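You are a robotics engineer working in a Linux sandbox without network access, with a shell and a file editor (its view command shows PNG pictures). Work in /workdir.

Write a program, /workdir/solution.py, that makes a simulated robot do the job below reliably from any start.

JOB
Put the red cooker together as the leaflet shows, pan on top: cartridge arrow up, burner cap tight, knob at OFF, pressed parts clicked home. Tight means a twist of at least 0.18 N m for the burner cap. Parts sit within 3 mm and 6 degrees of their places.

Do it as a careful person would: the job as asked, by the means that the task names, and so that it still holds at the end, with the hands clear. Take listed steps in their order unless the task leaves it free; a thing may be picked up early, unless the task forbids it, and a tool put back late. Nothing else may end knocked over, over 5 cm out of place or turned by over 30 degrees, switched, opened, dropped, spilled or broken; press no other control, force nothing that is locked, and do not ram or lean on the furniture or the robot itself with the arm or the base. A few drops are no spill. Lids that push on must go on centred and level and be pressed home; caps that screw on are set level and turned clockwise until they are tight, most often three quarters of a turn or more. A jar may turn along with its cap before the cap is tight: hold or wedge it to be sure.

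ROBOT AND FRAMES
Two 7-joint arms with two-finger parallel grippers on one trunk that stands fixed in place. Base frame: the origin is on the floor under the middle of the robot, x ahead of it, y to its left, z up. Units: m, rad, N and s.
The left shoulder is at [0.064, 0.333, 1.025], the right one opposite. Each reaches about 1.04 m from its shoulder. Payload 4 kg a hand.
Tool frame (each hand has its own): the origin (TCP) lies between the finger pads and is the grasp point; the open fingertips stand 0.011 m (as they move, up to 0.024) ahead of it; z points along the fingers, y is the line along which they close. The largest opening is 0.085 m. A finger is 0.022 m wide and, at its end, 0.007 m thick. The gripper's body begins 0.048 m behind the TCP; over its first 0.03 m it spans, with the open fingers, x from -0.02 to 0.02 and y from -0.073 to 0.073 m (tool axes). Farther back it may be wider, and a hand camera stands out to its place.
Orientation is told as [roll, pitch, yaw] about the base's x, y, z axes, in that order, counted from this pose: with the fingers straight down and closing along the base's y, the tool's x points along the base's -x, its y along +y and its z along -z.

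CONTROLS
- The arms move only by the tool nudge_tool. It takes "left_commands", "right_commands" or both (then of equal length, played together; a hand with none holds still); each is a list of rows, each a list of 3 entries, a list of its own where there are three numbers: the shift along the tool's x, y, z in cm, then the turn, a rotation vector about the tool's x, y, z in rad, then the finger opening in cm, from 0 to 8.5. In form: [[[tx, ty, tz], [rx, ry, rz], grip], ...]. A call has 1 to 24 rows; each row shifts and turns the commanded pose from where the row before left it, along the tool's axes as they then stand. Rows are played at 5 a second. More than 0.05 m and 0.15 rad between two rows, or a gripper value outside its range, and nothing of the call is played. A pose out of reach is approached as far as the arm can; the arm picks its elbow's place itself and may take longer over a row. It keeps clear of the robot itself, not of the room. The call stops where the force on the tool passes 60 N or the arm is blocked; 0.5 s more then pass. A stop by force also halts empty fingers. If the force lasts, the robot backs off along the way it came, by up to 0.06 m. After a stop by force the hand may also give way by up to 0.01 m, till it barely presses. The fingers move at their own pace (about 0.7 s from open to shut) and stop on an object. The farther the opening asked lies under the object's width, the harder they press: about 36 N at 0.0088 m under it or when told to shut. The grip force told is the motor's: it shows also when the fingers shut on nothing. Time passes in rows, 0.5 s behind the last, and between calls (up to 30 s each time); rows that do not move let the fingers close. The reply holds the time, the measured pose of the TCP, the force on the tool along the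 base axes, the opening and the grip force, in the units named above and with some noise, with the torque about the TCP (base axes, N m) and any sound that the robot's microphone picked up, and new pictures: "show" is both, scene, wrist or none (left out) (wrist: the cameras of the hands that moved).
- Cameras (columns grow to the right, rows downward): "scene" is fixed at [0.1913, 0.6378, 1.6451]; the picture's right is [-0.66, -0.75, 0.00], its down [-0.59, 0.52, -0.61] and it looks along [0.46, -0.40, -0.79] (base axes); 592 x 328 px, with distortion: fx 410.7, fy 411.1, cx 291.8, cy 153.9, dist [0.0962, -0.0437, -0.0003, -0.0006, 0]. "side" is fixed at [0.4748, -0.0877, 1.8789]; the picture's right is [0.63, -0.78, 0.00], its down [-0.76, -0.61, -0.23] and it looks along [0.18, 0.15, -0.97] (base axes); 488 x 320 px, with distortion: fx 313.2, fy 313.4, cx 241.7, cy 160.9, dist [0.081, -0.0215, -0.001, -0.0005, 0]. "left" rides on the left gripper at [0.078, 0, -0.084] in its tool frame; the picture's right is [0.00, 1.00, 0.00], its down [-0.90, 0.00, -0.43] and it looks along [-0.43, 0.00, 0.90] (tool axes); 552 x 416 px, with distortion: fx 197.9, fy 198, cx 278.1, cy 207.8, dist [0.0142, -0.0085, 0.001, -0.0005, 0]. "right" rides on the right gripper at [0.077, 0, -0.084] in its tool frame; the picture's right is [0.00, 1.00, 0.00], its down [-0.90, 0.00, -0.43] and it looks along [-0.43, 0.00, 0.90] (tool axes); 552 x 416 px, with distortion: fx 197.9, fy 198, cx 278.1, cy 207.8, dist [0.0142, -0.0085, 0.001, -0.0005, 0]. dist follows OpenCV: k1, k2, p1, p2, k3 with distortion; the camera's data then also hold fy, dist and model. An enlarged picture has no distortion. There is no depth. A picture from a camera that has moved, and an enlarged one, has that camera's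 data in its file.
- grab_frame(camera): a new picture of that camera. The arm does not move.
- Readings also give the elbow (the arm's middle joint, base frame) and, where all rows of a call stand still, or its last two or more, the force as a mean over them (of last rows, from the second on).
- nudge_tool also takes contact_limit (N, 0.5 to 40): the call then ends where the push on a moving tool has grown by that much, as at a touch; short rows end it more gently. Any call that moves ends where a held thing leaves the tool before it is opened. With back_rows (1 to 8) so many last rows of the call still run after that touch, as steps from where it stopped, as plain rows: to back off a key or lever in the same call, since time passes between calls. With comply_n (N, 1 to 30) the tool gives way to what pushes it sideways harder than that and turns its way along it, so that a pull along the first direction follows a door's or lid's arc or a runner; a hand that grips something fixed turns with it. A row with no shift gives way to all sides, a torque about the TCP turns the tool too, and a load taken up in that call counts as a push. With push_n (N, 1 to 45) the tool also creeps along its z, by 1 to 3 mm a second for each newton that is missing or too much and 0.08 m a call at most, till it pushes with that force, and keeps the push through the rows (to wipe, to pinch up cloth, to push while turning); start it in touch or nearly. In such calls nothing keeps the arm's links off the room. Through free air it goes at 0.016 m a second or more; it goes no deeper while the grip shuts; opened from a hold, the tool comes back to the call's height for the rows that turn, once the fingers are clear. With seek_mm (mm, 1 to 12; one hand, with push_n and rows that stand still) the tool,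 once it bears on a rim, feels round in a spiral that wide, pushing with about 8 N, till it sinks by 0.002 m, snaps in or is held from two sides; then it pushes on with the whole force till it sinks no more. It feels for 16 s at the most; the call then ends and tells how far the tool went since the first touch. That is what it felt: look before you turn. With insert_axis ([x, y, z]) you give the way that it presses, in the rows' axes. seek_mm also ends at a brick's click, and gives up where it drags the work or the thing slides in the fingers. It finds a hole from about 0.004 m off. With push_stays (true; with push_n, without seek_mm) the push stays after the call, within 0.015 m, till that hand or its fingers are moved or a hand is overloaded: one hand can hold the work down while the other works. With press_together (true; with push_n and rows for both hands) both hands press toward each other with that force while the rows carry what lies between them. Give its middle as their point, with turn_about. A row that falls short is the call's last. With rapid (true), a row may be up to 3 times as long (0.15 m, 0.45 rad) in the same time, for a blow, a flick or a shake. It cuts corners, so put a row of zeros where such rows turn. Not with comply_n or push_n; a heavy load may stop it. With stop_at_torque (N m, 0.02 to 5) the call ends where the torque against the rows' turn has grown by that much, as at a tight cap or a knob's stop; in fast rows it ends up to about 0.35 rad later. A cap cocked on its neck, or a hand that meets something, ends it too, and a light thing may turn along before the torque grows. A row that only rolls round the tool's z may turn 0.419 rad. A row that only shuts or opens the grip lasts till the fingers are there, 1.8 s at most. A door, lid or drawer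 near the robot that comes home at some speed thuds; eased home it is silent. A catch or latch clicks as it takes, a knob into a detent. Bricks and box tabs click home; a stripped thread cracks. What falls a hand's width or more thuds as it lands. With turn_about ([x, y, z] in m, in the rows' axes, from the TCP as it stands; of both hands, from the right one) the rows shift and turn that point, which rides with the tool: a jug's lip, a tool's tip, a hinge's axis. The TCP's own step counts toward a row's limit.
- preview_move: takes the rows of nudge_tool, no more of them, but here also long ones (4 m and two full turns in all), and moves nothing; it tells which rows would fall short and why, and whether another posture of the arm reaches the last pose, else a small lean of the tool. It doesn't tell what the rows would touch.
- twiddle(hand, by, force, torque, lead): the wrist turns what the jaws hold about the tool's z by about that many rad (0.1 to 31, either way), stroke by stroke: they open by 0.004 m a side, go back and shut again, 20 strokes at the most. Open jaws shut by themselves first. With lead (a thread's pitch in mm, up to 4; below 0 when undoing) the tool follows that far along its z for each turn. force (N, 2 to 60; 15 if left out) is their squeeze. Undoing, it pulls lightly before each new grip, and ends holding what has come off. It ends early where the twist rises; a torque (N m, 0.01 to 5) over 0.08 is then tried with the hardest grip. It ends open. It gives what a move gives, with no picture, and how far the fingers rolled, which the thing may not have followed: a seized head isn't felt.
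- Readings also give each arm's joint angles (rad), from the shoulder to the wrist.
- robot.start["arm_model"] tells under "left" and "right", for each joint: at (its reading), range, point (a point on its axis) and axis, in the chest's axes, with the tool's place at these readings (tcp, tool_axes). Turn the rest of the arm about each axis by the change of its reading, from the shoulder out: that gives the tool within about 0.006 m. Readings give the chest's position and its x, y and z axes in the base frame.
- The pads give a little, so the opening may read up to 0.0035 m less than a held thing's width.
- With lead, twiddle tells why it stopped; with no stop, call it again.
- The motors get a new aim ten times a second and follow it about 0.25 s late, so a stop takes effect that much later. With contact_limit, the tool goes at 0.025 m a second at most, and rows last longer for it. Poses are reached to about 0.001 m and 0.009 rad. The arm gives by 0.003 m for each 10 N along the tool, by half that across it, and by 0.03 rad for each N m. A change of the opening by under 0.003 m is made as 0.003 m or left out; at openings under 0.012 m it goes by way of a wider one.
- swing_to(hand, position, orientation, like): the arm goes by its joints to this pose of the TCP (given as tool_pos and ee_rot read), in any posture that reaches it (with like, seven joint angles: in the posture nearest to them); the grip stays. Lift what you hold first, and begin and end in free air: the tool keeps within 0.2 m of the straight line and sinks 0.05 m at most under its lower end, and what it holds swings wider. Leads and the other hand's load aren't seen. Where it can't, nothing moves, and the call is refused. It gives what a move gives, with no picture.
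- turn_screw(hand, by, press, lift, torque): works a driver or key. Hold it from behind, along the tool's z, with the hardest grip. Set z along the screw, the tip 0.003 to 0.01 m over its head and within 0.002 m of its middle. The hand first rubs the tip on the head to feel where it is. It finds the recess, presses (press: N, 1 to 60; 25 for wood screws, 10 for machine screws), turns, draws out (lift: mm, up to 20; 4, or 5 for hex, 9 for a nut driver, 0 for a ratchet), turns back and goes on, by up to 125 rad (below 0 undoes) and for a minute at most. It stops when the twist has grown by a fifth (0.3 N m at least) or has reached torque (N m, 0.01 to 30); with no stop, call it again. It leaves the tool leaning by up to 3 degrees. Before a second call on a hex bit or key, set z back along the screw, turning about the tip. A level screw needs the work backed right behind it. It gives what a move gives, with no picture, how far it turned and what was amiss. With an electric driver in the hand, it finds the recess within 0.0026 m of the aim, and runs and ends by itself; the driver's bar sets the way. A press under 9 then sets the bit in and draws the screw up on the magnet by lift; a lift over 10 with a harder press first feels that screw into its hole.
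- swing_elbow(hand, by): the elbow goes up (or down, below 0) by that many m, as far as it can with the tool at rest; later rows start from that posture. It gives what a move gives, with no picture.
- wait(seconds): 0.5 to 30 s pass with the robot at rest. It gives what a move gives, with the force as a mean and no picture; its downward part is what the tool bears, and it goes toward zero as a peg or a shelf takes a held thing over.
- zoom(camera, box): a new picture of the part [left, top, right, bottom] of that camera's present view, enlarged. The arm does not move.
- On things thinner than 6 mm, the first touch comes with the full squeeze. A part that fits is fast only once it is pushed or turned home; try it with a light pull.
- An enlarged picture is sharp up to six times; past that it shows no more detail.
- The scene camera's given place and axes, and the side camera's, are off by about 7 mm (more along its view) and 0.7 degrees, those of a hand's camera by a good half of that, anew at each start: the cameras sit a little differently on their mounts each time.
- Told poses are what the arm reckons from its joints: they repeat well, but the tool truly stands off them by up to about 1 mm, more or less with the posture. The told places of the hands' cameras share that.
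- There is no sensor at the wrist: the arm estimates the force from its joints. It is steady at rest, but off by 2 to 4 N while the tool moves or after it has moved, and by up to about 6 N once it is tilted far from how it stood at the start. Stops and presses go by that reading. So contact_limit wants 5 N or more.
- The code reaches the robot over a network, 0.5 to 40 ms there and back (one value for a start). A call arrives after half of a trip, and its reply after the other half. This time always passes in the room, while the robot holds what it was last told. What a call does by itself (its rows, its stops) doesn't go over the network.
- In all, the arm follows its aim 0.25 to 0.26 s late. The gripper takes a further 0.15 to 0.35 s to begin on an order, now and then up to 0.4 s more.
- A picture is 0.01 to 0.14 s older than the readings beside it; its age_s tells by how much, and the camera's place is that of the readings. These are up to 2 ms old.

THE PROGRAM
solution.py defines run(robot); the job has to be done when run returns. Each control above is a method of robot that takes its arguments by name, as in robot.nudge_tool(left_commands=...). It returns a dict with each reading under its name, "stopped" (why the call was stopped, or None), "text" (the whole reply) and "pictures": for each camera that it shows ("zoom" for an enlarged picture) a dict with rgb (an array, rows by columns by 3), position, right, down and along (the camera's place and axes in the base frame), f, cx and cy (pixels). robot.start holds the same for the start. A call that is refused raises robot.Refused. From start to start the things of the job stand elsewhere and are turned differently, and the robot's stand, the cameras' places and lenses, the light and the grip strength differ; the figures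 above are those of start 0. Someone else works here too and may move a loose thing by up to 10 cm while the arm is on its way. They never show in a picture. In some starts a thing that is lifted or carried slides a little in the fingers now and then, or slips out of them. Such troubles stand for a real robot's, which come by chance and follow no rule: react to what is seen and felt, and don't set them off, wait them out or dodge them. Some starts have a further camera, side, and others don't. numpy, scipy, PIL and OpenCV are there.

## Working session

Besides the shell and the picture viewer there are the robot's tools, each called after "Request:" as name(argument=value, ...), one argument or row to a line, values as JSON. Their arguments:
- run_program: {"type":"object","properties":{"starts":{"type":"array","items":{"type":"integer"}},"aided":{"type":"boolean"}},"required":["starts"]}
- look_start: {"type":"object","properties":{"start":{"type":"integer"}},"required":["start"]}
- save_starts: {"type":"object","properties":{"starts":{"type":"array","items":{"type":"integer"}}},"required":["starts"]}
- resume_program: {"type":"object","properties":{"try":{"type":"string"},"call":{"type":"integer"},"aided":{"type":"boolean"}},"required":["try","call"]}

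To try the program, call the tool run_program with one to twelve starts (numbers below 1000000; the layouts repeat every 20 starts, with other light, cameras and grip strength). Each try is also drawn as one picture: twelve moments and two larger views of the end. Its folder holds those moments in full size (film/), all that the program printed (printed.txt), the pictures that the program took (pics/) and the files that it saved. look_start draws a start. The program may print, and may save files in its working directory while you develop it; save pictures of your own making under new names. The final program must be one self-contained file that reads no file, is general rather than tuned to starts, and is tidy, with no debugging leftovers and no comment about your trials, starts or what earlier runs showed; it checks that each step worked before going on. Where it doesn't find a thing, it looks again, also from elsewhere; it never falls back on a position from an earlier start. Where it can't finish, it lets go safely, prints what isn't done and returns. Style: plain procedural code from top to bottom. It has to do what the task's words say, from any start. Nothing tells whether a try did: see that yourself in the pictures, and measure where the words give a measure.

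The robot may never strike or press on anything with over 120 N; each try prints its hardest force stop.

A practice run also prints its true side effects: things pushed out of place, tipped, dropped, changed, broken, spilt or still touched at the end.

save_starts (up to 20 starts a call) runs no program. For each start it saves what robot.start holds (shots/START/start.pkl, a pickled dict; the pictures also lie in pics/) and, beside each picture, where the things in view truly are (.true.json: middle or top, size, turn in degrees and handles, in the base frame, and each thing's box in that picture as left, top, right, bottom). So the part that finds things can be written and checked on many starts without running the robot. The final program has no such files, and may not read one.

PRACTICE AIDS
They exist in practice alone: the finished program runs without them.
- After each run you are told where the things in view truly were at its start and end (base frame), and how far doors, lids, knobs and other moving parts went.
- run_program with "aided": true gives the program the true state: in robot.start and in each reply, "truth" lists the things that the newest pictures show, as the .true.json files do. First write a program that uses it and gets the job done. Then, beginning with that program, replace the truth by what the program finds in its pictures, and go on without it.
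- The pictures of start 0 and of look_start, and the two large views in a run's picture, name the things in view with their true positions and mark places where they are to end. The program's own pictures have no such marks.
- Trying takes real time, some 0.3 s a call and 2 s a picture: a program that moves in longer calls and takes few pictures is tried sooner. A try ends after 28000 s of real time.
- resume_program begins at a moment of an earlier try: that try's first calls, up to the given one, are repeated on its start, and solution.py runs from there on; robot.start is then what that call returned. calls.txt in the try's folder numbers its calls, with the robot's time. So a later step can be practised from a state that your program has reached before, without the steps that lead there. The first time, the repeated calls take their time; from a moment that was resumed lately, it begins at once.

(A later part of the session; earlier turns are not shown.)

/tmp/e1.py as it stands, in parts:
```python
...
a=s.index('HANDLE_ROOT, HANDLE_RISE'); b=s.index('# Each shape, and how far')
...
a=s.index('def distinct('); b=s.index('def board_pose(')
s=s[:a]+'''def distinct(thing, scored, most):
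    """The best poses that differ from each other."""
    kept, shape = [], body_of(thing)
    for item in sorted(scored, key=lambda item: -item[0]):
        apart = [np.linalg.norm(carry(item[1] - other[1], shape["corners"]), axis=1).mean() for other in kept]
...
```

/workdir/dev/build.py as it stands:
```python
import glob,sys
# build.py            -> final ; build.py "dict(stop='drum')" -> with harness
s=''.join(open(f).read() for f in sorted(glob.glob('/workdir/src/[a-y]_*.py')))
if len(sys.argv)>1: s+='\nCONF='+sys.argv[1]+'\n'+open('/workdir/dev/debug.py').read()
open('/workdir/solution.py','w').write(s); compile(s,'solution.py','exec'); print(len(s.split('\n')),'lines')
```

Request:
run_program(
  starts=[360,361,362,363,364,365,366,367,368,369,370,371],
)

```text
start 360: the program ran to its end; ended at 1059 s after 566 calls; force stops 0; side effects: none; picture: runs/043_start360/film.png
truly, at the start (base frame, m): red cooker case middle [0.69, 0.113, 0.794], turned -91.0 degrees; burner drum middle [0.609, 0.588, 0.762], turned -18.0 degrees; square drip plate middle [0.792, 0.514, 0.759], turned 5.0 degrees; pan prong middle [0.823, 0.322, 0.777], turned -91.0 degrees; pan prong middle [0.778, 0.323, 0.777], turned -91.0 degrees; pan prong middle [0.733, 0.323, 0.777], turned -91.0 degrees; pan prong middle [0.688, 0.324, 0.777], turned -91.0 degrees; short orange cartridge middle [0.601, -0.143, 0.786], turned 179.0 degrees; cartridge hood middle [0.779, -0.125, 0.783], turned -97.0 degrees; little custard pan middle [0.716, -0.272, 0.801], turned 179.0 degrees; spark pin middle [0.533, 0.073, 0.758], turned -138.0 degrees; burner cap middle [0.585, 0.455, 0.76], turned -91.0 degrees; pointer knob middle [0.569, 0.38, 0.766], turned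 -41.0 degrees; lever grip middle [0.493, 0.235, 0.749], turned -134.0 degrees; cooker board middle [0.69, 0.118, 0.763], turned -91.0 degrees
truly, at the end (base frame, m): red cooker case middle [0.69, 0.113, 0.794], turned -91.0 degrees; burner drum middle [0.69, 0.168, 0.811], turned -154.0 degrees; square drip plate middle [0.691, 0.168, 0.809], turned -90.0 degrees; pan prong middle [0.644, 0.216, 0.83], turned 135.0 degrees; pan prong middle [0.738, 0.215, 0.83], turned 45.0 degrees; pan prong middle [0.644, 0.121, 0.83], turned -136.0 degrees; pan prong middle [0.738, 0.12, 0.83], turned -45.0 degrees; short orange cartridge middle [0.708, 0.018, 0.8], turned 89.0 degrees; cartridge hood middle [0.707, 0.02, 0.823], turned -91.0 degrees; little custard pan middle [0.673, 0.219, 0.899], turned 108.0 degrees; spark pin middle [0.654, 0.169, 0.812], turned 179.0 degrees; burner cap middle [0.69, 0.168, 0.832], turned -51.0 degrees; pointer knob middle [0.611, -0.003, 0.828], turned -91.0 degrees; lever grip middle [0.61, 0.049, 0.826], turned -166.0 degrees
The cooker is put together.

start 361: the program ran to its end; ended at 1117 s after 612 calls; force stops 0; side effects: none; picture: runs/043_start361/film.png
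truly, at the start (base frame, m): red cooker case middle [0.685, 0.075, 0.794], turned -90.0 degrees; burner drum middle [0.566, 0.539, 0.765], turned 87.0 degrees; square drip plate middle [0.749, 0.5, 0.759], turned -17.0 degrees; pan prong middle [0.815, 0.286, 0.777], turned -90.0 degrees; pan prong middle [0.77, 0.286, 0.777], turned -90.0 degrees; pan prong middle [0.725, 0.286, 0.777], turned -90.0 degrees; pan prong middle [0.68, 0.286, 0.777], turned -90.0 degrees; short orange cartridge middle [0.599, -0.183, 0.786], turned 180.0 degrees; cartridge hood middle [0.76, -0.165, 0.783], turned 90.0 degrees; little custard pan middle [0.734, -0.424, 0.78], turned -161.0 degrees; spark pin middle [0.503, 0.008, 0.749], turned -169.0 degrees; burner cap middle [0.575, 0.415, 0.76], turned -90.0 degrees; pointer knob middle [0.492, 0.346, 0.756], turned 83.0 degrees; lever grip middle [0.585, 0.267, 0.761], turned -33.0 degrees
truly, at the end (base frame, m): red cooker case middle [0.685, 0.075, 0.794], turned -90.0 degrees; burner drum middle [0.685, 0.13, 0.811], turned -73.0 degrees; square drip plate middle [0.685, 0.131, 0.809], turned 0.0 degrees; pan prong middle [0.637, 0.178, 0.83], turned 135.0 degrees; pan prong middle [0.732, 0.178, 0.83], turned 45.0 degrees; pan prong middle [0.637, 0.083, 0.83], turned -134.0 degrees; pan prong middle [0.732, 0.084, 0.83], turned -44.0 degrees; short orange cartridge middle [0.703, -0.02, 0.8], turned 90.0 degrees; cartridge hood middle [0.703, -0.019, 0.823], turned -90.0 degrees; little custard pan middle [0.667, 0.181, 0.899], turned 109.0 degrees; spark pin middle [0.648, 0.13, 0.812], turned 164.0 degrees; burner cap middle [0.685, 0.13, 0.832], turned 7.0 degrees; pointer knob middle [0.608, -0.042, 0.828],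 turned -89.0 degrees; lever grip middle [0.606, 0.01, 0.826], turned 62.0 degrees
The cooker is put together.

start 362: the program ran to its end; ended at 1013 s after 578 calls; force stops 0; side effects: none; picture: runs/043_start362/film.png
truly, at the start (base frame, m): red cooker case middle [0.695, 0.084, 0.794], turned -90.0 degrees; burner drum middle [0.614, 0.536, 0.765], turned -172.0 degrees; square drip plate middle [0.758, 0.449, 0.759], turned -90.0 degrees; pan prong middle [0.827, 0.294, 0.777], turned -90.0 degrees; pan prong middle [0.782, 0.294, 0.777], turned -90.0 degrees; pan prong middle [0.737, 0.295, 0.777], turned -90.0 degrees; pan prong middle [0.692, 0.295, 0.777], turned -90.0 degrees; short orange cartridge middle [0.608, -0.173, 0.786], turned 180.0 degrees; cartridge hood middle [0.768, -0.157, 0.783], turned 90.0 degrees; little custard pan middle [0.726, -0.406, 0.781], turned -5.0 degrees; spark pin middle [0.516, 0.235, 0.75], turned -113.0 degrees; burner cap middle [0.53, 0.452, 0.759], turned 41.0 degrees; pointer knob middle [0.535, 0.333, 0.766], turned -79.0 degrees; lever grip middle [0.522, 0.184, 0.752], turned 89.0 degrees; cooker board middle [0.695, 0.089, 0.763], turned -90.0 degrees
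truly, at the end (base frame, m): red cooker case middle [0.696, 0.084, 0.794], turned -91.0 degrees; burner drum middle [0.696, 0.139, 0.811], turned 90.0 degrees; square drip plate middle [0.695, 0.14, 0.809], turned -90.0 degrees; pan prong middle [0.647, 0.187, 0.83], turned 135.0 degrees; pan prong middle [0.742, 0.187, 0.83], turned 45.0 degrees; pan prong middle [0.647, 0.092, 0.83], turned -135.0 degrees; pan prong middle [0.742, 0.092, 0.83], turned -45.0 degrees; short orange cartridge middle [0.713, -0.012, 0.8], turned 89.0 degrees; cartridge hood middle [0.713, -0.011, 0.823], turned -91.0 degrees; little custard pan middle [0.677, 0.19, 0.899], turned 110.0 degrees; spark pin middle [0.66, 0.139, 0.812], turned -100.0 degrees; burner cap middle [0.696, 0.139, 0.832], turned 126.0 degrees; pointer knob middle [0.617, -0.033, 0.828], turned -91.0 degrees; lever grip middle [0.616, 0.019, 0.826], turned -72.0 degrees
The cooker is put together.

start 363: the program ran to its end; ended at 1123 s after 612 calls; force stops 0; side effects: none; picture: runs/043_start363/film.png
truly, at the start (base frame, m): red cooker case middle [0.685, 0.075, 0.794], turned -90.0 degrees; burner drum middle [0.531, 0.528, 0.765], turned -173.0 degrees; square drip plate middle [0.725, 0.481, 0.759], turned 102.0 degrees; pan prong middle [0.815, 0.286, 0.777], turned -90.0 degrees; pan prong middle [0.77, 0.286, 0.777], turned -90.0 degrees; pan prong middle [0.725, 0.286, 0.777], turned -90.0 degrees; pan prong middle [0.68, 0.286, 0.777], turned -90.0 degrees; short orange cartridge middle [0.599, -0.183, 0.786], turned 180.0 degrees; cartridge hood middle [0.76, -0.165, 0.783], turned 90.0 degrees; little custard pan middle [0.716, -0.31, 0.801], turned 180.0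 degrees; spark pin middle [0.634, 0.341, 0.758], turned -149.0 degrees; burner cap middle [0.551, 0.409, 0.76], turned 11.0 degrees; pointer knob middle [0.56, 0.34, 0.766], turned -40.0 degrees; lever grip middle [0.505, 0.304, 0.749], turned -66.0 degrees
truly, at the end (base frame, m): red cooker case middle [0.685, 0.075, 0.794], turned -90.0 degrees; burner drum middle [0.686, 0.13, 0.811], turned 84.0 degrees; square drip plate middle [0.686, 0.131, 0.809], turned 90.0 degrees; pan prong middle [0.638, 0.178, 0.83], turned 135.0 degrees; pan prong middle [0.733, 0.178, 0.83], turned 45.0 degrees; pan prong middle [0.639, 0.083, 0.83], turned -134.0 degrees; pan prong middle [0.733, 0.084, 0.83], turned -45.0 degrees; short orange cartridge middle [0.704, -0.02, 0.8], turned 90.0 degrees; cartridge hood middle [0.702, -0.02, 0.823], turned -90.0 degrees; little custard pan middle [0.667, 0.18, 0.899], turned 110.0 degrees; spark pin middle [0.648, 0.13, 0.812], turned -58.0 degrees; burner cap middle [0.685, 0.13, 0.832], turned 66.0 degrees; pointer knob middle [0.608, -0.042, 0.828], turned -90.0 degrees; lever grip middle [0.606, 0.01, 0.826], turned -144.0 degrees
The cooker is put together.

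start 364: the program ran to its end; ended at 1023 s after 577 calls; force stops 0; side effects: none; picture: runs/043_start364/film.png
truly, at the start (base frame, m): red cooker case middle [0.682, 0.11, 0.794], turned -92.0 degrees; burner drum middle [0.552, 0.527, 0.765], turned -146.0 degrees; square drip plate middle [0.751, 0.491, 0.759], turned -17.0 degrees; pan prong middle [0.819, 0.317, 0.777], turned -92.0 degrees; pan prong middle [0.774, 0.318, 0.777], turned -92.0 degrees; pan prong middle [0.729, 0.32, 0.777], turned -92.0 degrees; pan prong middle [0.684, 0.321, 0.777], turned -92.0 degrees; short orange cartridge middle [0.588, -0.145, 0.786], turned 178.0 degrees; cartridge hood middle [0.749, -0.132, 0.783], turned 88.0 degrees; little custard pan middle [0.823, -0.326, 0.801], turned -17.0 degrees; spark pin middle [0.65, 0.334, 0.758], turned 164.0 degrees; burner cap middle [0.55, 0.436, 0.76], turned -106.0 degrees; pointer knob middle [0.505, 0.304, 0.759], turned -110.0 degrees; lever grip middle [0.58, 0.336, 0.761], turned 173.0 degrees; cooker board middle [0.682, 0.115, 0.763], turned -92.0 degrees
truly, at the end (base frame, m): red cooker case middle [0.682, 0.11, 0.794], turned -92.0 degrees; burner drum middle [0.684, 0.165, 0.811], turned 49.0 degrees; square drip plate middle [0.683, 0.165, 0.809], turned -91.0 degrees; pan prong middle [0.637, 0.213, 0.83], turned 134.0 degrees; pan prong middle [0.732, 0.212, 0.83], turned 44.0 degrees; pan prong middle [0.635, 0.118, 0.83], turned -136.0 degrees; pan prong middle [0.73, 0.116, 0.83], turned -46.0 degrees; short orange cartridge middle [0.697, 0.015, 0.8], turned 88.0 degrees; cartridge hood middle [0.697, 0.016, 0.823], turned -92.0 degrees; little custard pan middle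 [0.664, 0.217, 0.899], turned 109.0 degrees; spark pin middle [0.647, 0.166, 0.812], turned -106.0 degrees; burner cap middle [0.683, 0.165, 0.832], turned -49.0 degrees; pointer knob middle [0.601, -0.005, 0.828], turned -91.0 degrees; lever grip middle [0.601, 0.047, 0.826], turned 46.0 degrees
The cooker is put together.

start 365: the program ran to its end; ended at 1074 s after 585 calls; force stops 0; side effects: none; picture: runs/043_start365/film.png
truly, at the start (base frame, m): red cooker case middle [0.685, 0.073, 0.794], turned -90.0 degrees; burner drum middle [0.596, 0.484, 0.765], turned -37.0 degrees; square drip plate middle [0.747, 0.438, 0.759], turned -90.0 degrees; pan prong middle [0.816, 0.283, 0.777], turned -90.0 degrees; pan prong middle [0.771, 0.284, 0.777], turned -90.0 degrees; pan prong middle [0.726, 0.284, 0.777], turned -90.0 degrees; pan prong middle [0.681, 0.284, 0.777], turned -90.0 degrees; short orange cartridge middle [0.598, -0.184, 0.786], turned 180.0 degrees; cartridge hood middle [0.758, -0.167, 0.783], turned 90.0 degrees; little custard pan middle [0.653, -0.343, 0.801], turned 178.0 degrees; spark pin middle [0.613, 0.251, 0.758], turned -129.0 degrees; burner cap middle [0.598, 0.402, 0.76], turned -93.0 degrees; pointer knob middle [0.648, 0.297, 0.766], turned -176.0 degrees; lever grip middle [0.591, 0.326, 0.761], turned -151.0 degrees
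truly, at the end (base frame, m): red cooker case middle [0.682, 0.077, 0.794], turned -89.0 degrees; burner drum middle [0.682, 0.132, 0.811], turned -143.0 degrees; square drip plate middle [0.683, 0.131, 0.809], turned -179.0 degrees; pan prong middle [0.635, 0.178, 0.83], turned 136.0 degrees; pan prong middle [0.73, 0.179, 0.83], turned 46.0 degrees; pan prong middle [0.636, 0.083, 0.83], turned -135.0 degrees; pan prong middle [0.731, 0.084, 0.83], turned -44.0 degrees; short orange cartridge middle [0.7, -0.018, 0.8], turned 91.0 degrees; cartridge hood middle [0.702, -0.018, 0.823], turned -89.0 degrees; little custard pan middle [0.663, 0.182, 0.899], turned 110.0 degrees; spark pin middle [0.645, 0.131, 0.812], turned 11.0 degrees; burner cap middle [0.682, 0.132, 0.832], turned -121.0 degrees; pointer knob middle [0.606, -0.041, 0.828], turned -90.0 degrees; lever grip middle [0.604, 0.011, 0.826], turned -169.0 degrees
The cooker is put together.

start 366: the program ran to its end; ended at 1126 s after 645 calls; force stops 0; side effects: none; picture: runs/043_start366/film.png
truly, at the start (base frame, m): red cooker case middle [0.691, 0.08, 0.794], turned -91.0 degrees; burner drum middle [0.521, 0.566, 0.759], turned 30.0 degrees; square drip plate middle [0.771, 0.514, 0.759], turned -158.0 degrees; pan prong middle [0.823, 0.29, 0.777], turned -91.0 degrees; pan prong middle [0.778, 0.29, 0.777], turned -91.0 degrees; pan prong middle [0.733, 0.291, 0.777], turned -91.0 degrees; pan prong middle [0.688, 0.291, 0.777], turned -91.0 degrees; short orange cartridge middle [0.603, -0.177, 0.786], turned 179.0 degrees; cartridge hood middle [0.764, -0.161, 0.783], turned 89.0 degrees; little custard pan middle [0.756, -0.374, 0.801], turned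 -73.0 degrees; spark pin middle [0.846, 0.268, 0.758], turned 144.0 degrees; burner cap middle [0.584, 0.421, 0.76], turned -91.0 degrees; pointer knob middle [0.512, 0.235, 0.76], turned -148.0 degrees; lever grip middle [0.516, 0.081, 0.749], turned -91.0 degrees; cooker board middle [0.691, 0.085, 0.763], turned -91.0 degrees
truly, at the end (base frame, m): red cooker case middle [0.69, 0.08, 0.794], turned -90.0 degrees; burner drum middle [0.69, 0.135, 0.811], turned -103.0 degrees; square drip plate middle [0.69, 0.134, 0.809], turned -90.0 degrees; pan prong middle [0.643, 0.182, 0.83], turned 135.0 degrees; pan prong middle [0.738, 0.181, 0.83], turned 45.0 degrees; pan prong middle [0.642, 0.087, 0.83], turned -135.0 degrees; pan prong middle [0.738, 0.087, 0.83], turned -45.0 degrees; short orange cartridge middle [0.709, -0.015, 0.8], turned 90.0 degrees; cartridge hood middle [0.708, -0.015, 0.823], turned -90.0 degrees; little custard pan middle [0.673, 0.185, 0.899], turned 109.0 degrees; spark pin middle [0.654, 0.135, 0.812], turned -147.0 degrees; burner cap middle [0.69, 0.135, 0.832], turned -175.0 degrees; pointer knob middle [0.613, -0.037, 0.828], turned -90.0 degrees; lever grip middle [0.611, 0.015, 0.826], turned -59.0 degrees
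The cooker is put together.

start 367: the program ran to its end; ended at 1146 s after 648 calls; force stops 0; side effects: none; picture: runs/043_start367/film.png
truly, at the start (base frame, m): red cooker case middle [0.689, 0.042, 0.794], turned -90.0 degrees; burner drum middle [0.565, 0.499, 0.765], turned 64.0 degrees; square drip plate middle [0.766, 0.458, 0.759], turned -144.0 degrees; pan prong middle [0.818, 0.253, 0.777], turned -90.0 degrees; pan prong middle [0.773, 0.253, 0.777], turned -90.0 degrees; pan prong middle [0.728, 0.253, 0.777], turned -90.0 degrees; pan prong middle [0.683, 0.253, 0.777], turned -90.0 degrees; short orange cartridge middle [0.604, -0.216, 0.786], turned -180.0 degrees; cartridge hood middle [0.762, -0.215, 0.783], turned 71.0 degrees; little custard pan middle [0.737, -0.401, 0.801], turned 15.0 degrees; spark pin middle [0.624, 0.269, 0.758], turned -91.0 degrees; burner cap middle [0.534, 0.383, 0.76], turned 39.0 degrees; pointer knob middle [0.489, 0.247, 0.756], turned 97.0 degrees; lever grip middle [0.645, 0.231, 0.761], turned 155.0 degrees; cooker board middle [0.689, 0.047, 0.763], turned -90.0 degrees; spoon rest middle [0.18, 1.015, 0.774], turned 4.0 degrees
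truly, at the end (base frame, m): red cooker case middle [0.689, 0.042, 0.794], turned -90.0 degrees; burner drum middle [0.689, 0.096, 0.811], turned -39.0 degrees; square drip plate middle [0.689, 0.096, 0.809], turned -89.0 degrees; pan prong middle [0.641, 0.142, 0.83], turned 136.0 degrees; pan prong middle [0.736, 0.144, 0.83], turned 46.0 degrees; pan prong middle [0.642, 0.048, 0.83], turned -134.0 degrees; pan prong middle [0.736, 0.049, 0.83], turned -45.0 degrees; short orange cartridge middle [0.707, -0.053, 0.8], turned 90.0 degrees; cartridge hood middle [0.708, -0.052, 0.823], turned -89.0 degrees; little custard pan middle [0.671, 0.146, 0.899], turned 109.0 degrees; spark pin middle [0.652, 0.096, 0.812], turned -123.0 degrees; burner cap middle [0.688, 0.097, 0.832], turned 110.0 degrees; pointer knob middle [0.612, -0.076, 0.828], turned -89.0 degrees; lever grip middle [0.61, -0.024, 0.826], turned -172.0 degrees
The cooker is put together.

start 368: the program ran to its end; ended at 1067 s after 597 calls; force stops 0; side effects: none; picture: runs/043_start368/film.png
truly, at the start (base frame, m): red cooker case middle [0.685, 0.125, 0.794], turned -90.0 degrees; burner drum middle [0.622, 0.568, 0.765], turned 28.0 degrees; square drip plate middle [0.777, 0.51, 0.759], turned 92.0 degrees; pan prong middle [0.815, 0.336, 0.777], turned -90.0 degrees; pan prong middle [0.77, 0.336, 0.777], turned -90.0 degrees; pan prong middle [0.725, 0.336, 0.777], turned -90.0 degrees; pan prong middle [0.68, 0.336, 0.777], turned -90.0 degrees; short orange cartridge middle [0.599, -0.133, 0.786], turned 180.0 degrees; cartridge hood middle [0.76, -0.115, 0.783], turned 90.0 degrees; little custard pan middle [0.743, -0.299, 0.801], turned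 -171.0 degrees; spark pin middle [0.542, 0.309, 0.758], turned -87.0 degrees; burner cap middle [0.637, 0.411, 0.76], turned 179.0 degrees; pointer knob middle [0.594, 0.328, 0.766], turned -106.0 degrees; lever grip middle [0.48, 0.136, 0.748], turned -78.0 degrees; cooker board middle [0.685, 0.13, 0.763], turned -90.0 degrees
truly, at the end (base frame, m): red cooker case middle [0.685, 0.125, 0.794], turned -90.0 degrees; burner drum middle [0.685, 0.18, 0.811], turned -110.0 degrees; square drip plate middle [0.685, 0.18, 0.809], turned 0.0 degrees; pan prong middle [0.637, 0.227, 0.83], turned 135.0 degrees; pan prong middle [0.732, 0.227, 0.83], turned 45.0 degrees; pan prong middle [0.638, 0.132, 0.83], turned -135.0 degrees; pan prong middle [0.732, 0.132, 0.83], turned -45.0 degrees; short orange cartridge middle [0.703, 0.03, 0.8], turned 90.0 degrees; cartridge hood middle [0.703, 0.03, 0.823], turned -90.0 degrees; little custard pan middle [0.667, 0.23, 0.899], turned 110.0 degrees; spark pin middle [0.648, 0.18, 0.812], turned 105.0 degrees; burner cap middle [0.685, 0.18, 0.832], turned -92.0 degrees; pointer knob middle [0.608, 0.008, 0.828], turned -89.0 degrees; lever grip middle [0.606, 0.06, 0.826], turned 86.0 degrees
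The cooker is put together.

start 369: the program ran to its end; ended at 555 s after 299 calls; force stops 0; side effects: none; picture: runs/043_start369/film.png
truly, at the start (base frame, m): red cooker case middle [0.677, 0.125, 0.794], turned -89.0 degrees; burner drum middle [0.554, 0.6, 0.761], turned 3.0 degrees; square drip plate middle [0.733, 0.491, 0.759], turned -89.0 degrees; pan prong middle [0.804, 0.338, 0.777], turned -89.0 degrees; pan prong middle [0.759, 0.337, 0.777], turned -89.0 degrees; pan prong middle [0.714, 0.336, 0.777], turned -89.0 degrees; pan prong middle [0.669, 0.336, 0.777], turned -89.0 degrees; short orange cartridge middle [0.595, -0.134, 0.786], turned -179.0 degrees; cartridge hood middle [0.755, -0.114, 0.783], turned 91.0 degrees; little custard pan middle [0.766, -0.315, 0.801], turned -158.0 degrees; spark pin middle [0.69, 0.337, 0.758], turned 151.0 degrees; burner cap middle [0.511, 0.458, 0.76], turned -105.0 degrees; pointer knob middle [0.581, 0.392, 0.766], turned 47.0 degrees; lever grip middle [0.558, 0.338, 0.761], turned 71.0 degrees; cooker board middle [0.677, 0.13, 0.763], turned -89.0 degrees
truly, at the end (base frame, m): red cooker case middle [0.677, 0.125, 0.794], turned -89.0 degrees; burner drum middle [0.554, 0.6, 0.761], turned 3.0 degrees; square drip plate middle [0.738, 0.524, 0.759], turned -95.0 degrees; pan prong middle [0.804, 0.338, 0.777], turned -89.0 degrees; pan prong middle [0.759, 0.337, 0.777], turned -89.0 degrees; pan prong middle [0.714, 0.336, 0.777], turned -89.0 degrees; pan prong middle [0.67, 0.336, 0.777], turned -90.0 degrees; short orange cartridge middle [0.595, -0.134, 0.786], turned -179.0 degrees; cartridge hood middle [0.755, -0.114, 0.783], turned 91.0 degrees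; little custard pan middle [0.766, -0.315, 0.801], turned -158.0 degrees; spark pin middle [0.64, 0.18, 0.812], turned -55.0 degrees; burner cap middle [0.511, 0.458, 0.76], turned -105.0 degrees; pointer knob middle [0.581, 0.392, 0.766], turned 47.0 degrees; lever grip middle [0.554, 0.339, 0.761], turned 160.0 degrees
Not done: drum, cap, plate, prong 1, prong 2, prong 3, prong 4, cartridge, hood, lever, knob, pan

start 370: the program ran to its end; ended at 1048 s after 580 calls; force stops 0; side effects: none; picture: runs/043_start370/film.png
truly, at the start (base frame, m): red cooker case middle [0.682, 0.115, 0.794], turned -91.0 degrees; burner drum middle [0.54, 0.531, 0.765], turned -176.0 degrees; square drip plate middle [0.772, 0.493, 0.759], turned 159.0 degrees; pan prong middle [0.815, 0.324, 0.777], turned -91.0 degrees; pan prong middle [0.77, 0.325, 0.777], turned -91.0 degrees; pan prong middle [0.725, 0.326, 0.777], turned -91.0 degrees; pan prong middle [0.68, 0.326, 0.777], turned -91.0 degrees; short orange cartridge middle [0.593, -0.141, 0.786], turned 179.0 degrees; cartridge hood middle [0.754, -0.126, 0.783], turned 89.0 degrees; little custard pan middle [0.698, -0.302, 0.801], turned 178.0 degrees; spark pin middle [0.576, 0.321, 0.758], turned 162.0 degrees; burner cap middle [0.559, 0.455, 0.76], turned 164.0 degrees; pointer knob middle [0.621, 0.368, 0.766], turned 179.0 degrees; lever grip middle [0.528, 0.292, 0.761], turned -108.0 degrees; cooker board middle [0.682, 0.12, 0.763], turned -91.0 degrees
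truly, at the end (base frame, m): red cooker case middle [0.681, 0.116, 0.794], turned -90.0 degrees; burner drum middle [0.681, 0.17, 0.811], turned 153.0 degrees; square drip plate middle [0.681, 0.171, 0.809], turned -180.0 degrees; pan prong middle [0.634, 0.218, 0.83], turned 136.0 degrees; pan prong middle [0.729, 0.218, 0.83], turned 45.0 degrees; pan prong middle [0.634, 0.123, 0.83], turned -135.0 degrees; pan prong middle [0.729, 0.123, 0.83], turned -45.0 degrees; short orange cartridge middle [0.7, 0.021, 0.8], turned 90.0 degrees; cartridge hood middle [0.698, 0.022, 0.823], turned -90.0 degrees; little custard pan middle [0.664, 0.222, 0.899], turned 109.0 degrees; spark pin middle [0.644, 0.171, 0.812], turned -124.0 degrees; burner cap middle [0.681, 0.171, 0.832], turned 141.0 degrees; pointer knob middle [0.603, -0.001, 0.828], turned -90.0 degrees; lever grip middle [0.602, 0.051, 0.826], turned -74.0 degrees
The cooker is put together.

start 371: the program ran to its end; ended at 999 s after 572 calls; force stops 0; side effects: none; picture: runs/043_start371/film.png
truly, at the start (base frame, m): red cooker case middle [0.682, 0.073, 0.794], turned -89.0 degrees; burner drum middle [0.578, 0.556, 0.76], turned 89.0 degrees; square drip plate middle [0.716, 0.48, 0.759], turned -92.0 degrees; pan prong middle [0.81, 0.285, 0.777], turned -89.0 degrees; pan prong middle [0.765, 0.285, 0.777], turned -89.0 degrees; pan prong middle [0.72, 0.284, 0.777], turned -89.0 degrees; pan prong middle [0.675, 0.284, 0.777], turned -89.0 degrees; short orange cartridge middle [0.599, -0.186, 0.786], turned -179.0 degrees; cartridge hood middle [0.783, -0.168, 0.783], turned 84.0 degrees; little custard pan middle [0.655, -0.391, 0.801], turned -90.0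 degrees; spark pin middle [0.519, 0.102, 0.758], turned 147.0 degrees; burner cap middle [0.569, 0.412, 0.76], turned -89.0 degrees; pointer knob middle [0.53, 0.276, 0.766], turned -43.0 degrees; lever grip middle [0.494, 0.209, 0.749], turned 20.0 degrees; cooker board middle [0.682, 0.078, 0.763], turned -89.0 degrees
truly, at the end (base frame, m): red cooker case middle [0.682, 0.073, 0.794], turned -89.0 degrees; burner drum middle [0.683, 0.128, 0.811], turned 177.0 degrees; square drip plate middle [0.682, 0.127, 0.809], turned -89.0 degrees; pan prong middle [0.635, 0.174, 0.83], turned 136.0 degrees; pan prong middle [0.729, 0.176, 0.83], turned 46.0 degrees; pan prong middle [0.635, 0.079, 0.83], turned -134.0 degrees; pan prong middle [0.73, 0.081, 0.83], turned -45.0 degrees; short orange cartridge middle [0.701, -0.022, 0.8], turned 91.0 degrees; cartridge hood middle [0.703, -0.021, 0.823], turned -90.0 degrees; little custard pan middle [0.663, 0.177, 0.899], turned 111.0 degrees; spark pin middle [0.645, 0.127, 0.812], turned -122.0 degrees; burner cap middle [0.682, 0.128, 0.832], turned -112.0 degrees; pointer knob middle [0.607, -0.045, 0.828], turned -90.0 degrees; lever grip middle [0.604, 0.007, 0.826], turned -157.0 degrees
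The cooker is put together.
```

```bash
cd /workdir; grep -H "" runs/043_*/printed.txt | cut -c6-120; awk '{print $1,$2,substr($4,1,1)}' runs/043_start369/calls.txt | sed -n '120,299p' | awk '{printf "%s%s ",$3,($3=="z"?$1:"")}'; echo; ls runs/043_start369/pics/*_zoom.png | xargs -n1 basename | cut -c1-3 | tr '\n' ' '
```

```text
043_start360/printed.txt:The cooker is put together.
043_start361/printed.txt:The cooker is put together.
043_start362/printed.txt:The cooker is put together.
043_start363/printed.txt:The cooker is put together.
043_start364/printed.txt:The cooker is put together.
043_start365/printed.txt:The cooker is put together.
043_start366/printed.txt:The cooker is put together.
043_start367/printed.txt:The cooker is put together.
043_start368/printed.txt:The cooker is put together.
043_start369/printed.txt:Not done: drum, cap, plate, prong 1, prong 2, prong 3, prong 4, cartridge, hood, lever, kn
043_start370/printed.txt:The cooker is put together.
043_start371/printed.txt:The cooker is put together.
n n n n z124 z125 n z127 z128 n n n z132 n z134 n z136 n z138 n z140 n z142 n z144 n z146 n z148 n z150 n z152 n z154 n z156 n z158 n z160 n z162 n z164 n n z167 n z169 n n z172 n z174 n z176 n z178 n z180 n z182 n z184 n z186 n z188 n z190 z191 z192 z193 n z195 z196 z197 z198 n n z201 z202 z203 z204 n z206 z207 z208 z209 n z211 z212 z213 z214 n z216 n z218 n z220 n z222 n n z225 n z227 n n z230 n n z233 n z235 n z237 n z239 n z241 n z243 n n z246 n z248 n n z251 n z253 n n z256 n z258 n n z261 n z263 n n z266 n z268 n n z271 n z273 n n z276 n z278 n n z281 n z283 n n z286 n z288 n n z291 n z293 n n z296 n z298 n 
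005 006 007 008 010 011 012 013 015 016 017 018 022 023 024 025 028 029 030 031 033 034 035 036 039 041 045 049 052 054 060 062 077 080 083 085 089 097 100 111 113 118 126 129 130 131 145 146 148 149 154 156 158 161 163 165 167 170 172 174 176 178 181 183 185 187 189 193 195 198 201 203 205 207 209 211 214 216 218 219 220 221 223 224 225 226 230 231 232 233 235 236 237 238 240 241 242 243 245 247 249 252 255 257 260 263 266 268 270 272 274 277 279 283 285 288 290 293 295 299 301 304 306 309 311 315 317 320 322 325 327 331 333 
```

View /workdir/runs/043_start369/film.png

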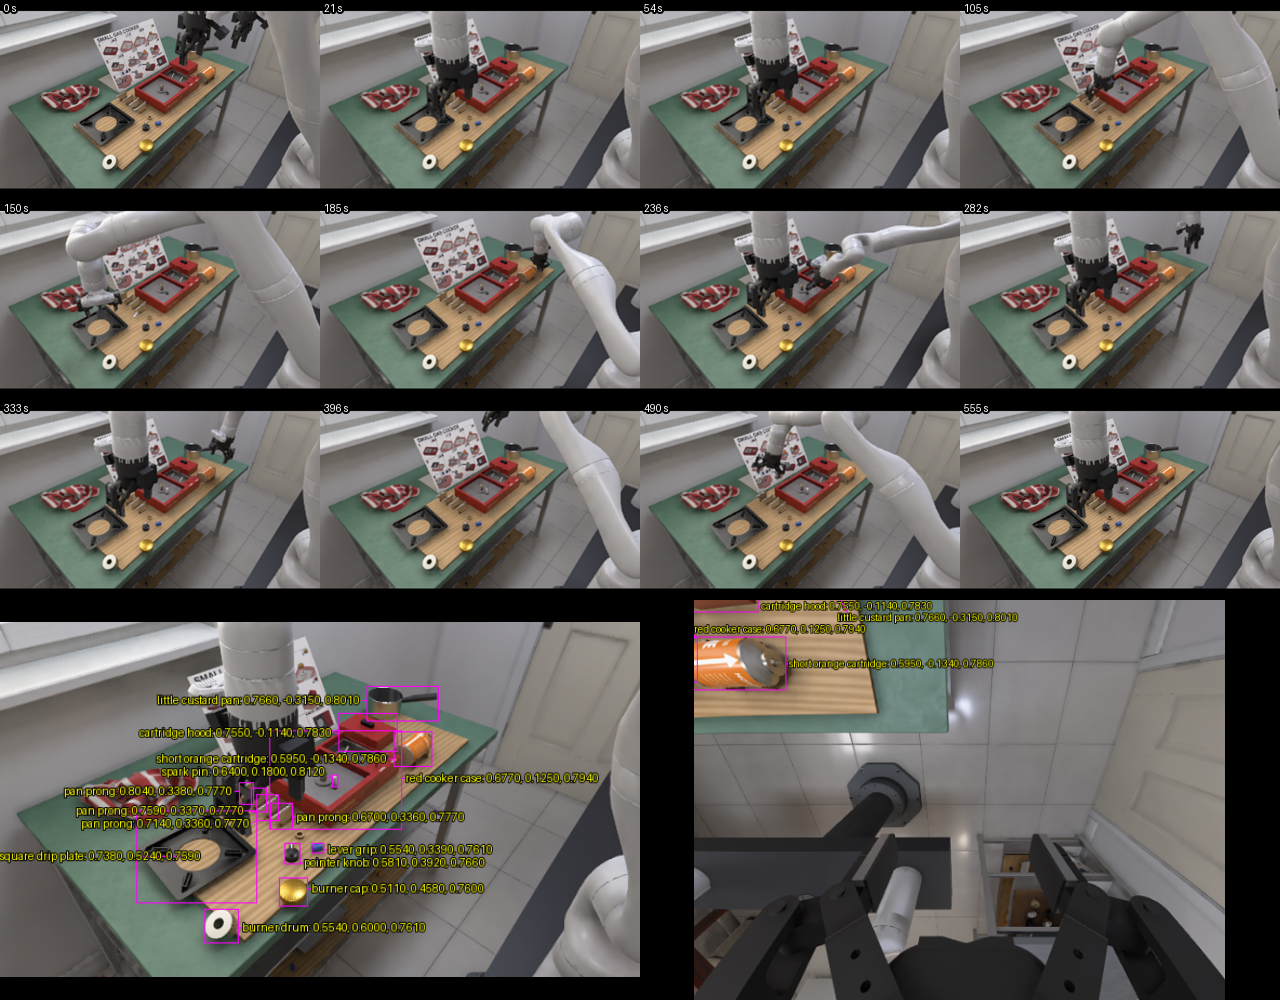

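```bash
cd /workdir; cat > /tmp/mont.py <<'E'
import sys,numpy as np,cv2
from PIL import Image
d,cols,w=sys.argv[1],int(sys.argv[2]),int(sys.argv[3]); ims=[]
for n in sys.argv[4:]:
    im=cv2.resize(np.array(Image.open(f'/workdir/runs/{d}/pics/{int(n):03d}_zoom.png').convert('RGB')),(w,w*3//4),interpolation=cv2.INTER_AREA)
    cv2.putText(im,n,(4,18),0,0.6,(255,255,0),2); ims.append(im)
while len(ims)%cols: ims.append(ims[0]*0)
Image.fromarray(np.vstack([np.hstack(ims[k:k+cols]) for k in range(0,len(ims),cols)])).save('/tmp/a.png')
E
python3 /tmp/mont.py 043_start369 8 180 33 34 35 36 148 149 154 156 158 161 163 165 167 170 172 174 176 178 181 183 185 187 189 193 195 198 201 203 205 207 209 211 214 216 240 241 242 243 245 247 249 252 255 257 260 263 266 268 270 272 274 277 279 283 285 288 290 293 295 299 301 304 331 333
```

```text
(no output)
```

View /tmp/a.png

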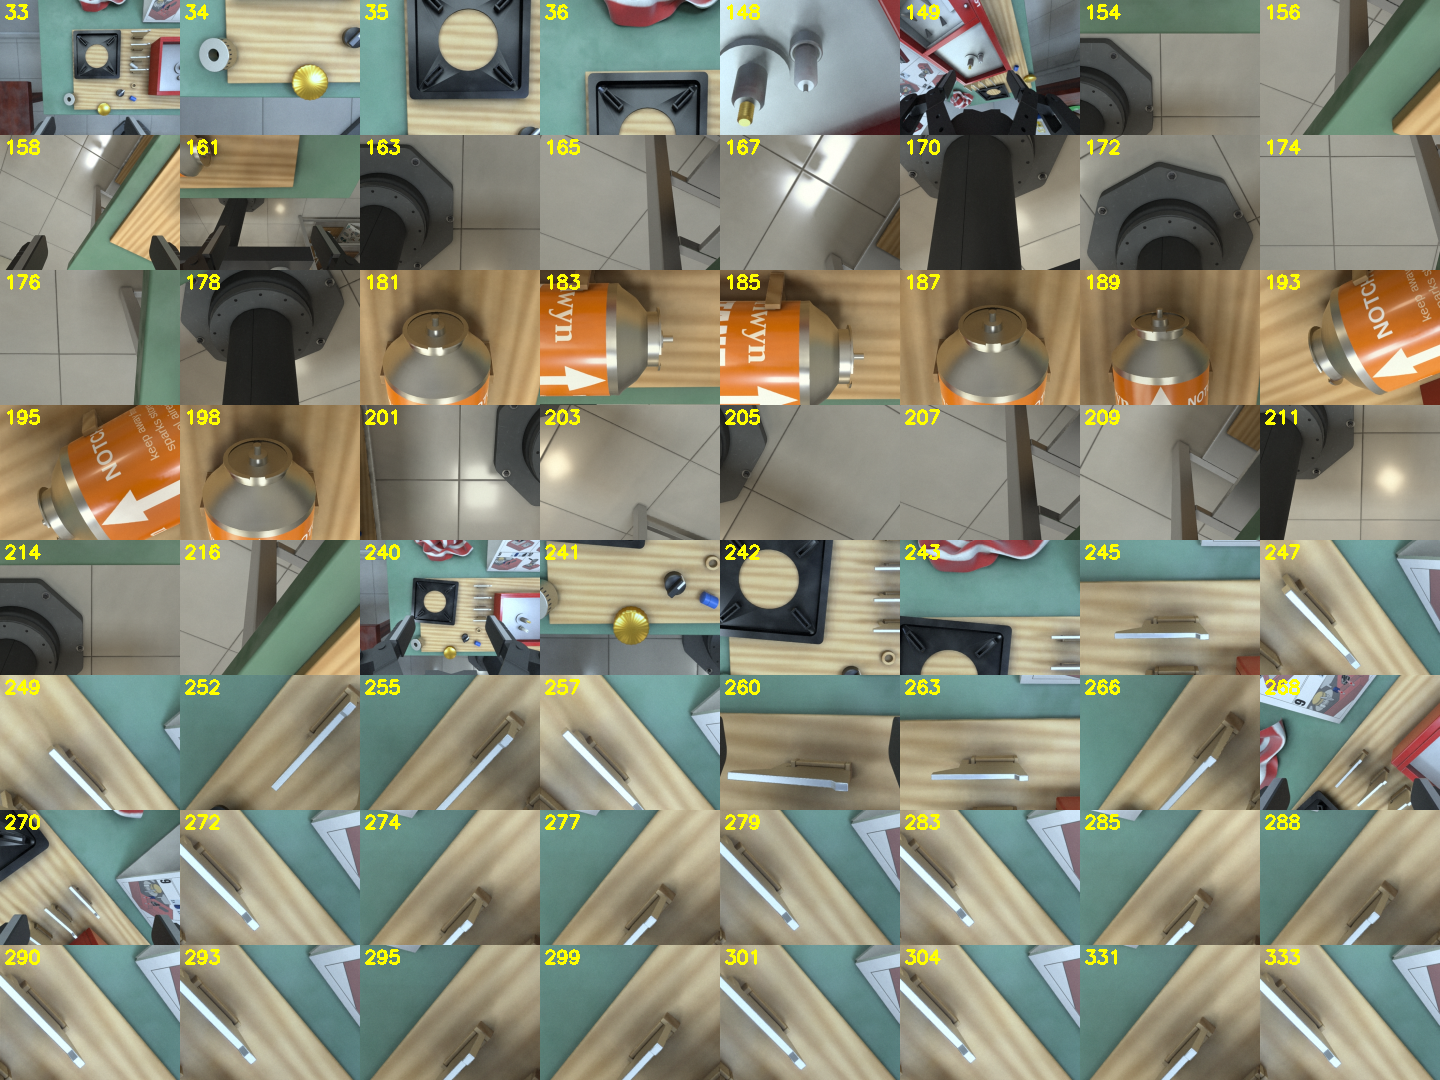

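```bash
cd /workdir; sed -n '/^def run/,$p' dev/debug.py | cut -c1-220; grep -n "spot" dev/debug.py | cut -c1-260
```

```text
def run(robot):
    try: _run(Counted(robot))
    except SystemExit: pass
    except Exception: log(traceback.format_exc()); print(traceback.format_exc()[-400:])
    log('END real %.0f cpu %.0f mem %.0f'%(time.time()-DBG['t0'],time.process_time(),__import__('resource').getrusage(0).ru_maxrss/1e3))
    if CONF: print([r for r in DBG.get('res',[]) if 'FAIL' in r])
_begin=begin
def begin(robot):
    if 'state' not in CONF: return _begin(robot)
    S.clear(); S.update(robot=robot,read=dict(robot.start),fast={})
wrapped('unwind',lambda r,dt,h: r and log('  UNWOUND',h,S['read'][h+'_joint angles'],pc(tool_pose(h))))
wrapped('plan_shift',lambda r,dt,th: log('SHIFT',th,r and (r['hand'],'rest '+pc(r['goal']),'cost %.1f'%r['cost'],'w %.0f/%.0f/%.0f'%(r['grip']['width']*1e3,r['wide']*1e3,r['release']*1e3),'pick',pc(r['pick'])),f'{dt:.0f}
_follow=follow
def follow(hand,poses,rest=1,**o):
    if 'drops' in CONF and 'todo' not in DBG:
        k=int(os.getcwd().split('start')[-1].split('/')[0]) if 'start' in os.getcwd() else 0
        DBG['rng']=np.random.default_rng(k or int(abs(sum(S['robot'].start['left_joint angles']))*1e3)+int(S['robot'].start['pictures']['scene']['rgb'].sum()%1000))
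        DBG['todo']=list(CONF['drops'].get(k) or DBG['rng'].choice(list(SEATS),3,replace=False)); log('DROPS',os.getcwd(),DBG['todo'])
    th=next(iter(S['held']),None)
    if th in DBG.get('todo',()) and not o and np.linalg.norm(poses[-1][:3,3]-tool_pose(hand)[:3,3])>0.09:
        DBG['todo'].remove(th); _follow(hand,poses[:1+int(DBG['rng'].uniform(0.15,0.95)*len(poses))]); g=S['grip'][hand]
        log('  TEST DROP',th,pc(pose_in_hand(th))); set_grip(hand,min(opening(hand)+0.012,0.085)); play(hand,[STILL]*2); set_grip(hand,g); return False
    return _follow(hand,poses,rest,**o)

wrapped('set_into',lambda r,dt,th,goal,*a: note('into',th,r,(pose_in_hand(th)-goal)[:3,3]*1e3))
_letgo=let_go
def let_go(th,w):
    if np.linalg.norm((pose_in_hand(th)-seat_of(th))[:2,3])<0.01: note('fastened',th,S['fast'].get(th),(pose_in_hand(th)-seat_of(th))[2,3])
    _letgo(th,w)
_spots=facing_spots
def facing_spots(view,shape,pose):
    if shape is MODELS['prong'] and view['loads'] and any(os.getcwd().rstrip('/').endswith('start%d'%k) or 'start%d/'%k in os.getcwd() for k in CONF.get('bad',())):
        spots=carry(pose,shape['spots']); keep=~hidden(spots,camera_pose(view)[:3,3],shape,pose)&(spots[:,2]>spots[:,2].max()-1.7*MM)
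        return spots[keep],shape['colours'][keep]
    return _spots(view,shape,pose)
if 'pre' in CONF:
    def begin(robot):
        now=robot.start; robot.start=pickle.load(open(CONF['pre'][0],'rb')); _begin(robot); S['read'].update({k:v for k,v in now.items() if k!='pictures'})
        DBG['n']=CONF['pre'][2]; names=list(SEATS); done=names[:names.index(CONF['pre'][1])]
        S['seated']={t:SEATS[t][0] for t in done}; join_up()
        globals()['LARGEST_FIRST']=[t for t in LARGEST_FIRST if t not in done]
        for h in HANDS: S['hand']=h; set_grip(h,0.085); move(h,shifted(tool_pose(h),EZ*max(1.05-tool_pose(h)[2,3],0)))
    _fc=find_cooker
    def find_cooker(*a):
        r=_fc(*a); [S['where'].pop(t,0) for t in S['seated']]; return r
    def take_stock():
        keep=SURVEY_STANDS[:]; del SURVEY_STANDS[1:]; r=_stock(); SURVEY_STANDS[:]=keep; checkpoint('stock'); return r
45:wrapped('spot_in',lambda r,dt,th,*a,**k: log('spot',th,bool(r) and pc(r[0][0]),[round(x[1],2) for x in r[1:]],round(r[0][1],2) if r else 0,f'{dt:.0f}s'))
118:_spots=facing_spots
119:def facing_spots(view,shape,pose):
121:        spots=carry(pose,shape['spots']); keep=~hidden(spots,camera_pose(view)[:3,3],shape,pose)&(spots[:,2]>spots[:,2].max()-1.7*MM)
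122:        return spots[keep],shape['colours'][keep]
123:    return _spots(view,shape,pose)
```

Request:
save_starts(
  starts=[369],
)

```text
shots/369: start.pkl, pics/000_scene.true.json, pics/000_right.true.json, pics/000_left.true.json, pics/000_side.true.json
```

```bash
cd /workdir; grep -n "def _run" -A22 dev/debug.py | cut -c1-200; python3 dev/build.py "dict(pre=('/workdir/shots/369/start.pkl','pin',2),stop='pin')"
```

```text
2094 lines
```

Request:
resume_program(
  try="043_start369",
  call=2,
)

```text
start 369: the program ran to its end; ended at 73 s after 50 calls; force stops 0; side effects: none; picture: runs/045_start369/film.png
truly, at the start (base frame, m): red cooker case middle [0.677, 0.125, 0.794], turned -89.0 degrees; burner drum middle [0.554, 0.6, 0.761], turned 3.0 degrees; square drip plate middle [0.733, 0.491, 0.759], turned -89.0 degrees; pan prong middle [0.804, 0.338, 0.777], turned -89.0 degrees; pan prong middle [0.759, 0.337, 0.777], turned -89.0 degrees; pan prong middle [0.714, 0.336, 0.777], turned -89.0 degrees; pan prong middle [0.669, 0.336, 0.777], turned -89.0 degrees; short orange cartridge middle [0.595, -0.134, 0.786], turned -179.0 degrees; cartridge hood middle [0.755, -0.114, 0.783], turned 91.0 degrees; little custard pan middle [0.766, -0.315, 0.801], turned -158.0 degrees; spark pin middle [0.69, 0.337, 0.758], turned 151.0 degrees; burner cap middle [0.511, 0.458, 0.76], turned -105.0 degrees; pointer knob middle [0.581, 0.392, 0.766], turned 47.0 degrees; lever grip middle [0.558, 0.338, 0.761], turned 71.0 degrees; cooker board middle [0.677, 0.13, 0.763], turned -89.0 degrees
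truly, at the end (base frame, m): red cooker case middle [0.677, 0.125, 0.794], turned -89.0 degrees; burner drum middle [0.554, 0.6, 0.761], turned 3.0 degrees; square drip plate middle [0.733, 0.491, 0.759], turned -89.0 degrees; pan prong middle [0.804, 0.338, 0.777], turned -89.0 degrees; pan prong middle [0.759, 0.337, 0.777], turned -89.0 degrees; pan prong middle [0.714, 0.336, 0.777], turned -89.0 degrees; pan prong middle [0.669, 0.336, 0.777], turned -89.0 degrees; short orange cartridge middle [0.595, -0.134, 0.786], turned -179.0 degrees; cartridge hood middle [0.755, -0.114, 0.783], turned 91.0 degrees; little custard pan middle [0.766, -0.315, 0.801], turned -158.0 degrees; spark pin middle [0.69, 0.337, 0.758], turned 151.0 degrees; burner cap middle [0.511, 0.458, 0.76], turned -105.0 degrees; pointer knob middle [0.581, 0.392, 0.766], turned 47.0 degrees; lever grip middle [0.558, 0.338, 0.761], turned 71.0 degrees; cooker board middle [0.677, 0.13, 0.763], turned -89.0 degrees; cooker leaflet middle [0.964, 0.095, 0.873], turned -90.0 degrees
[]
```

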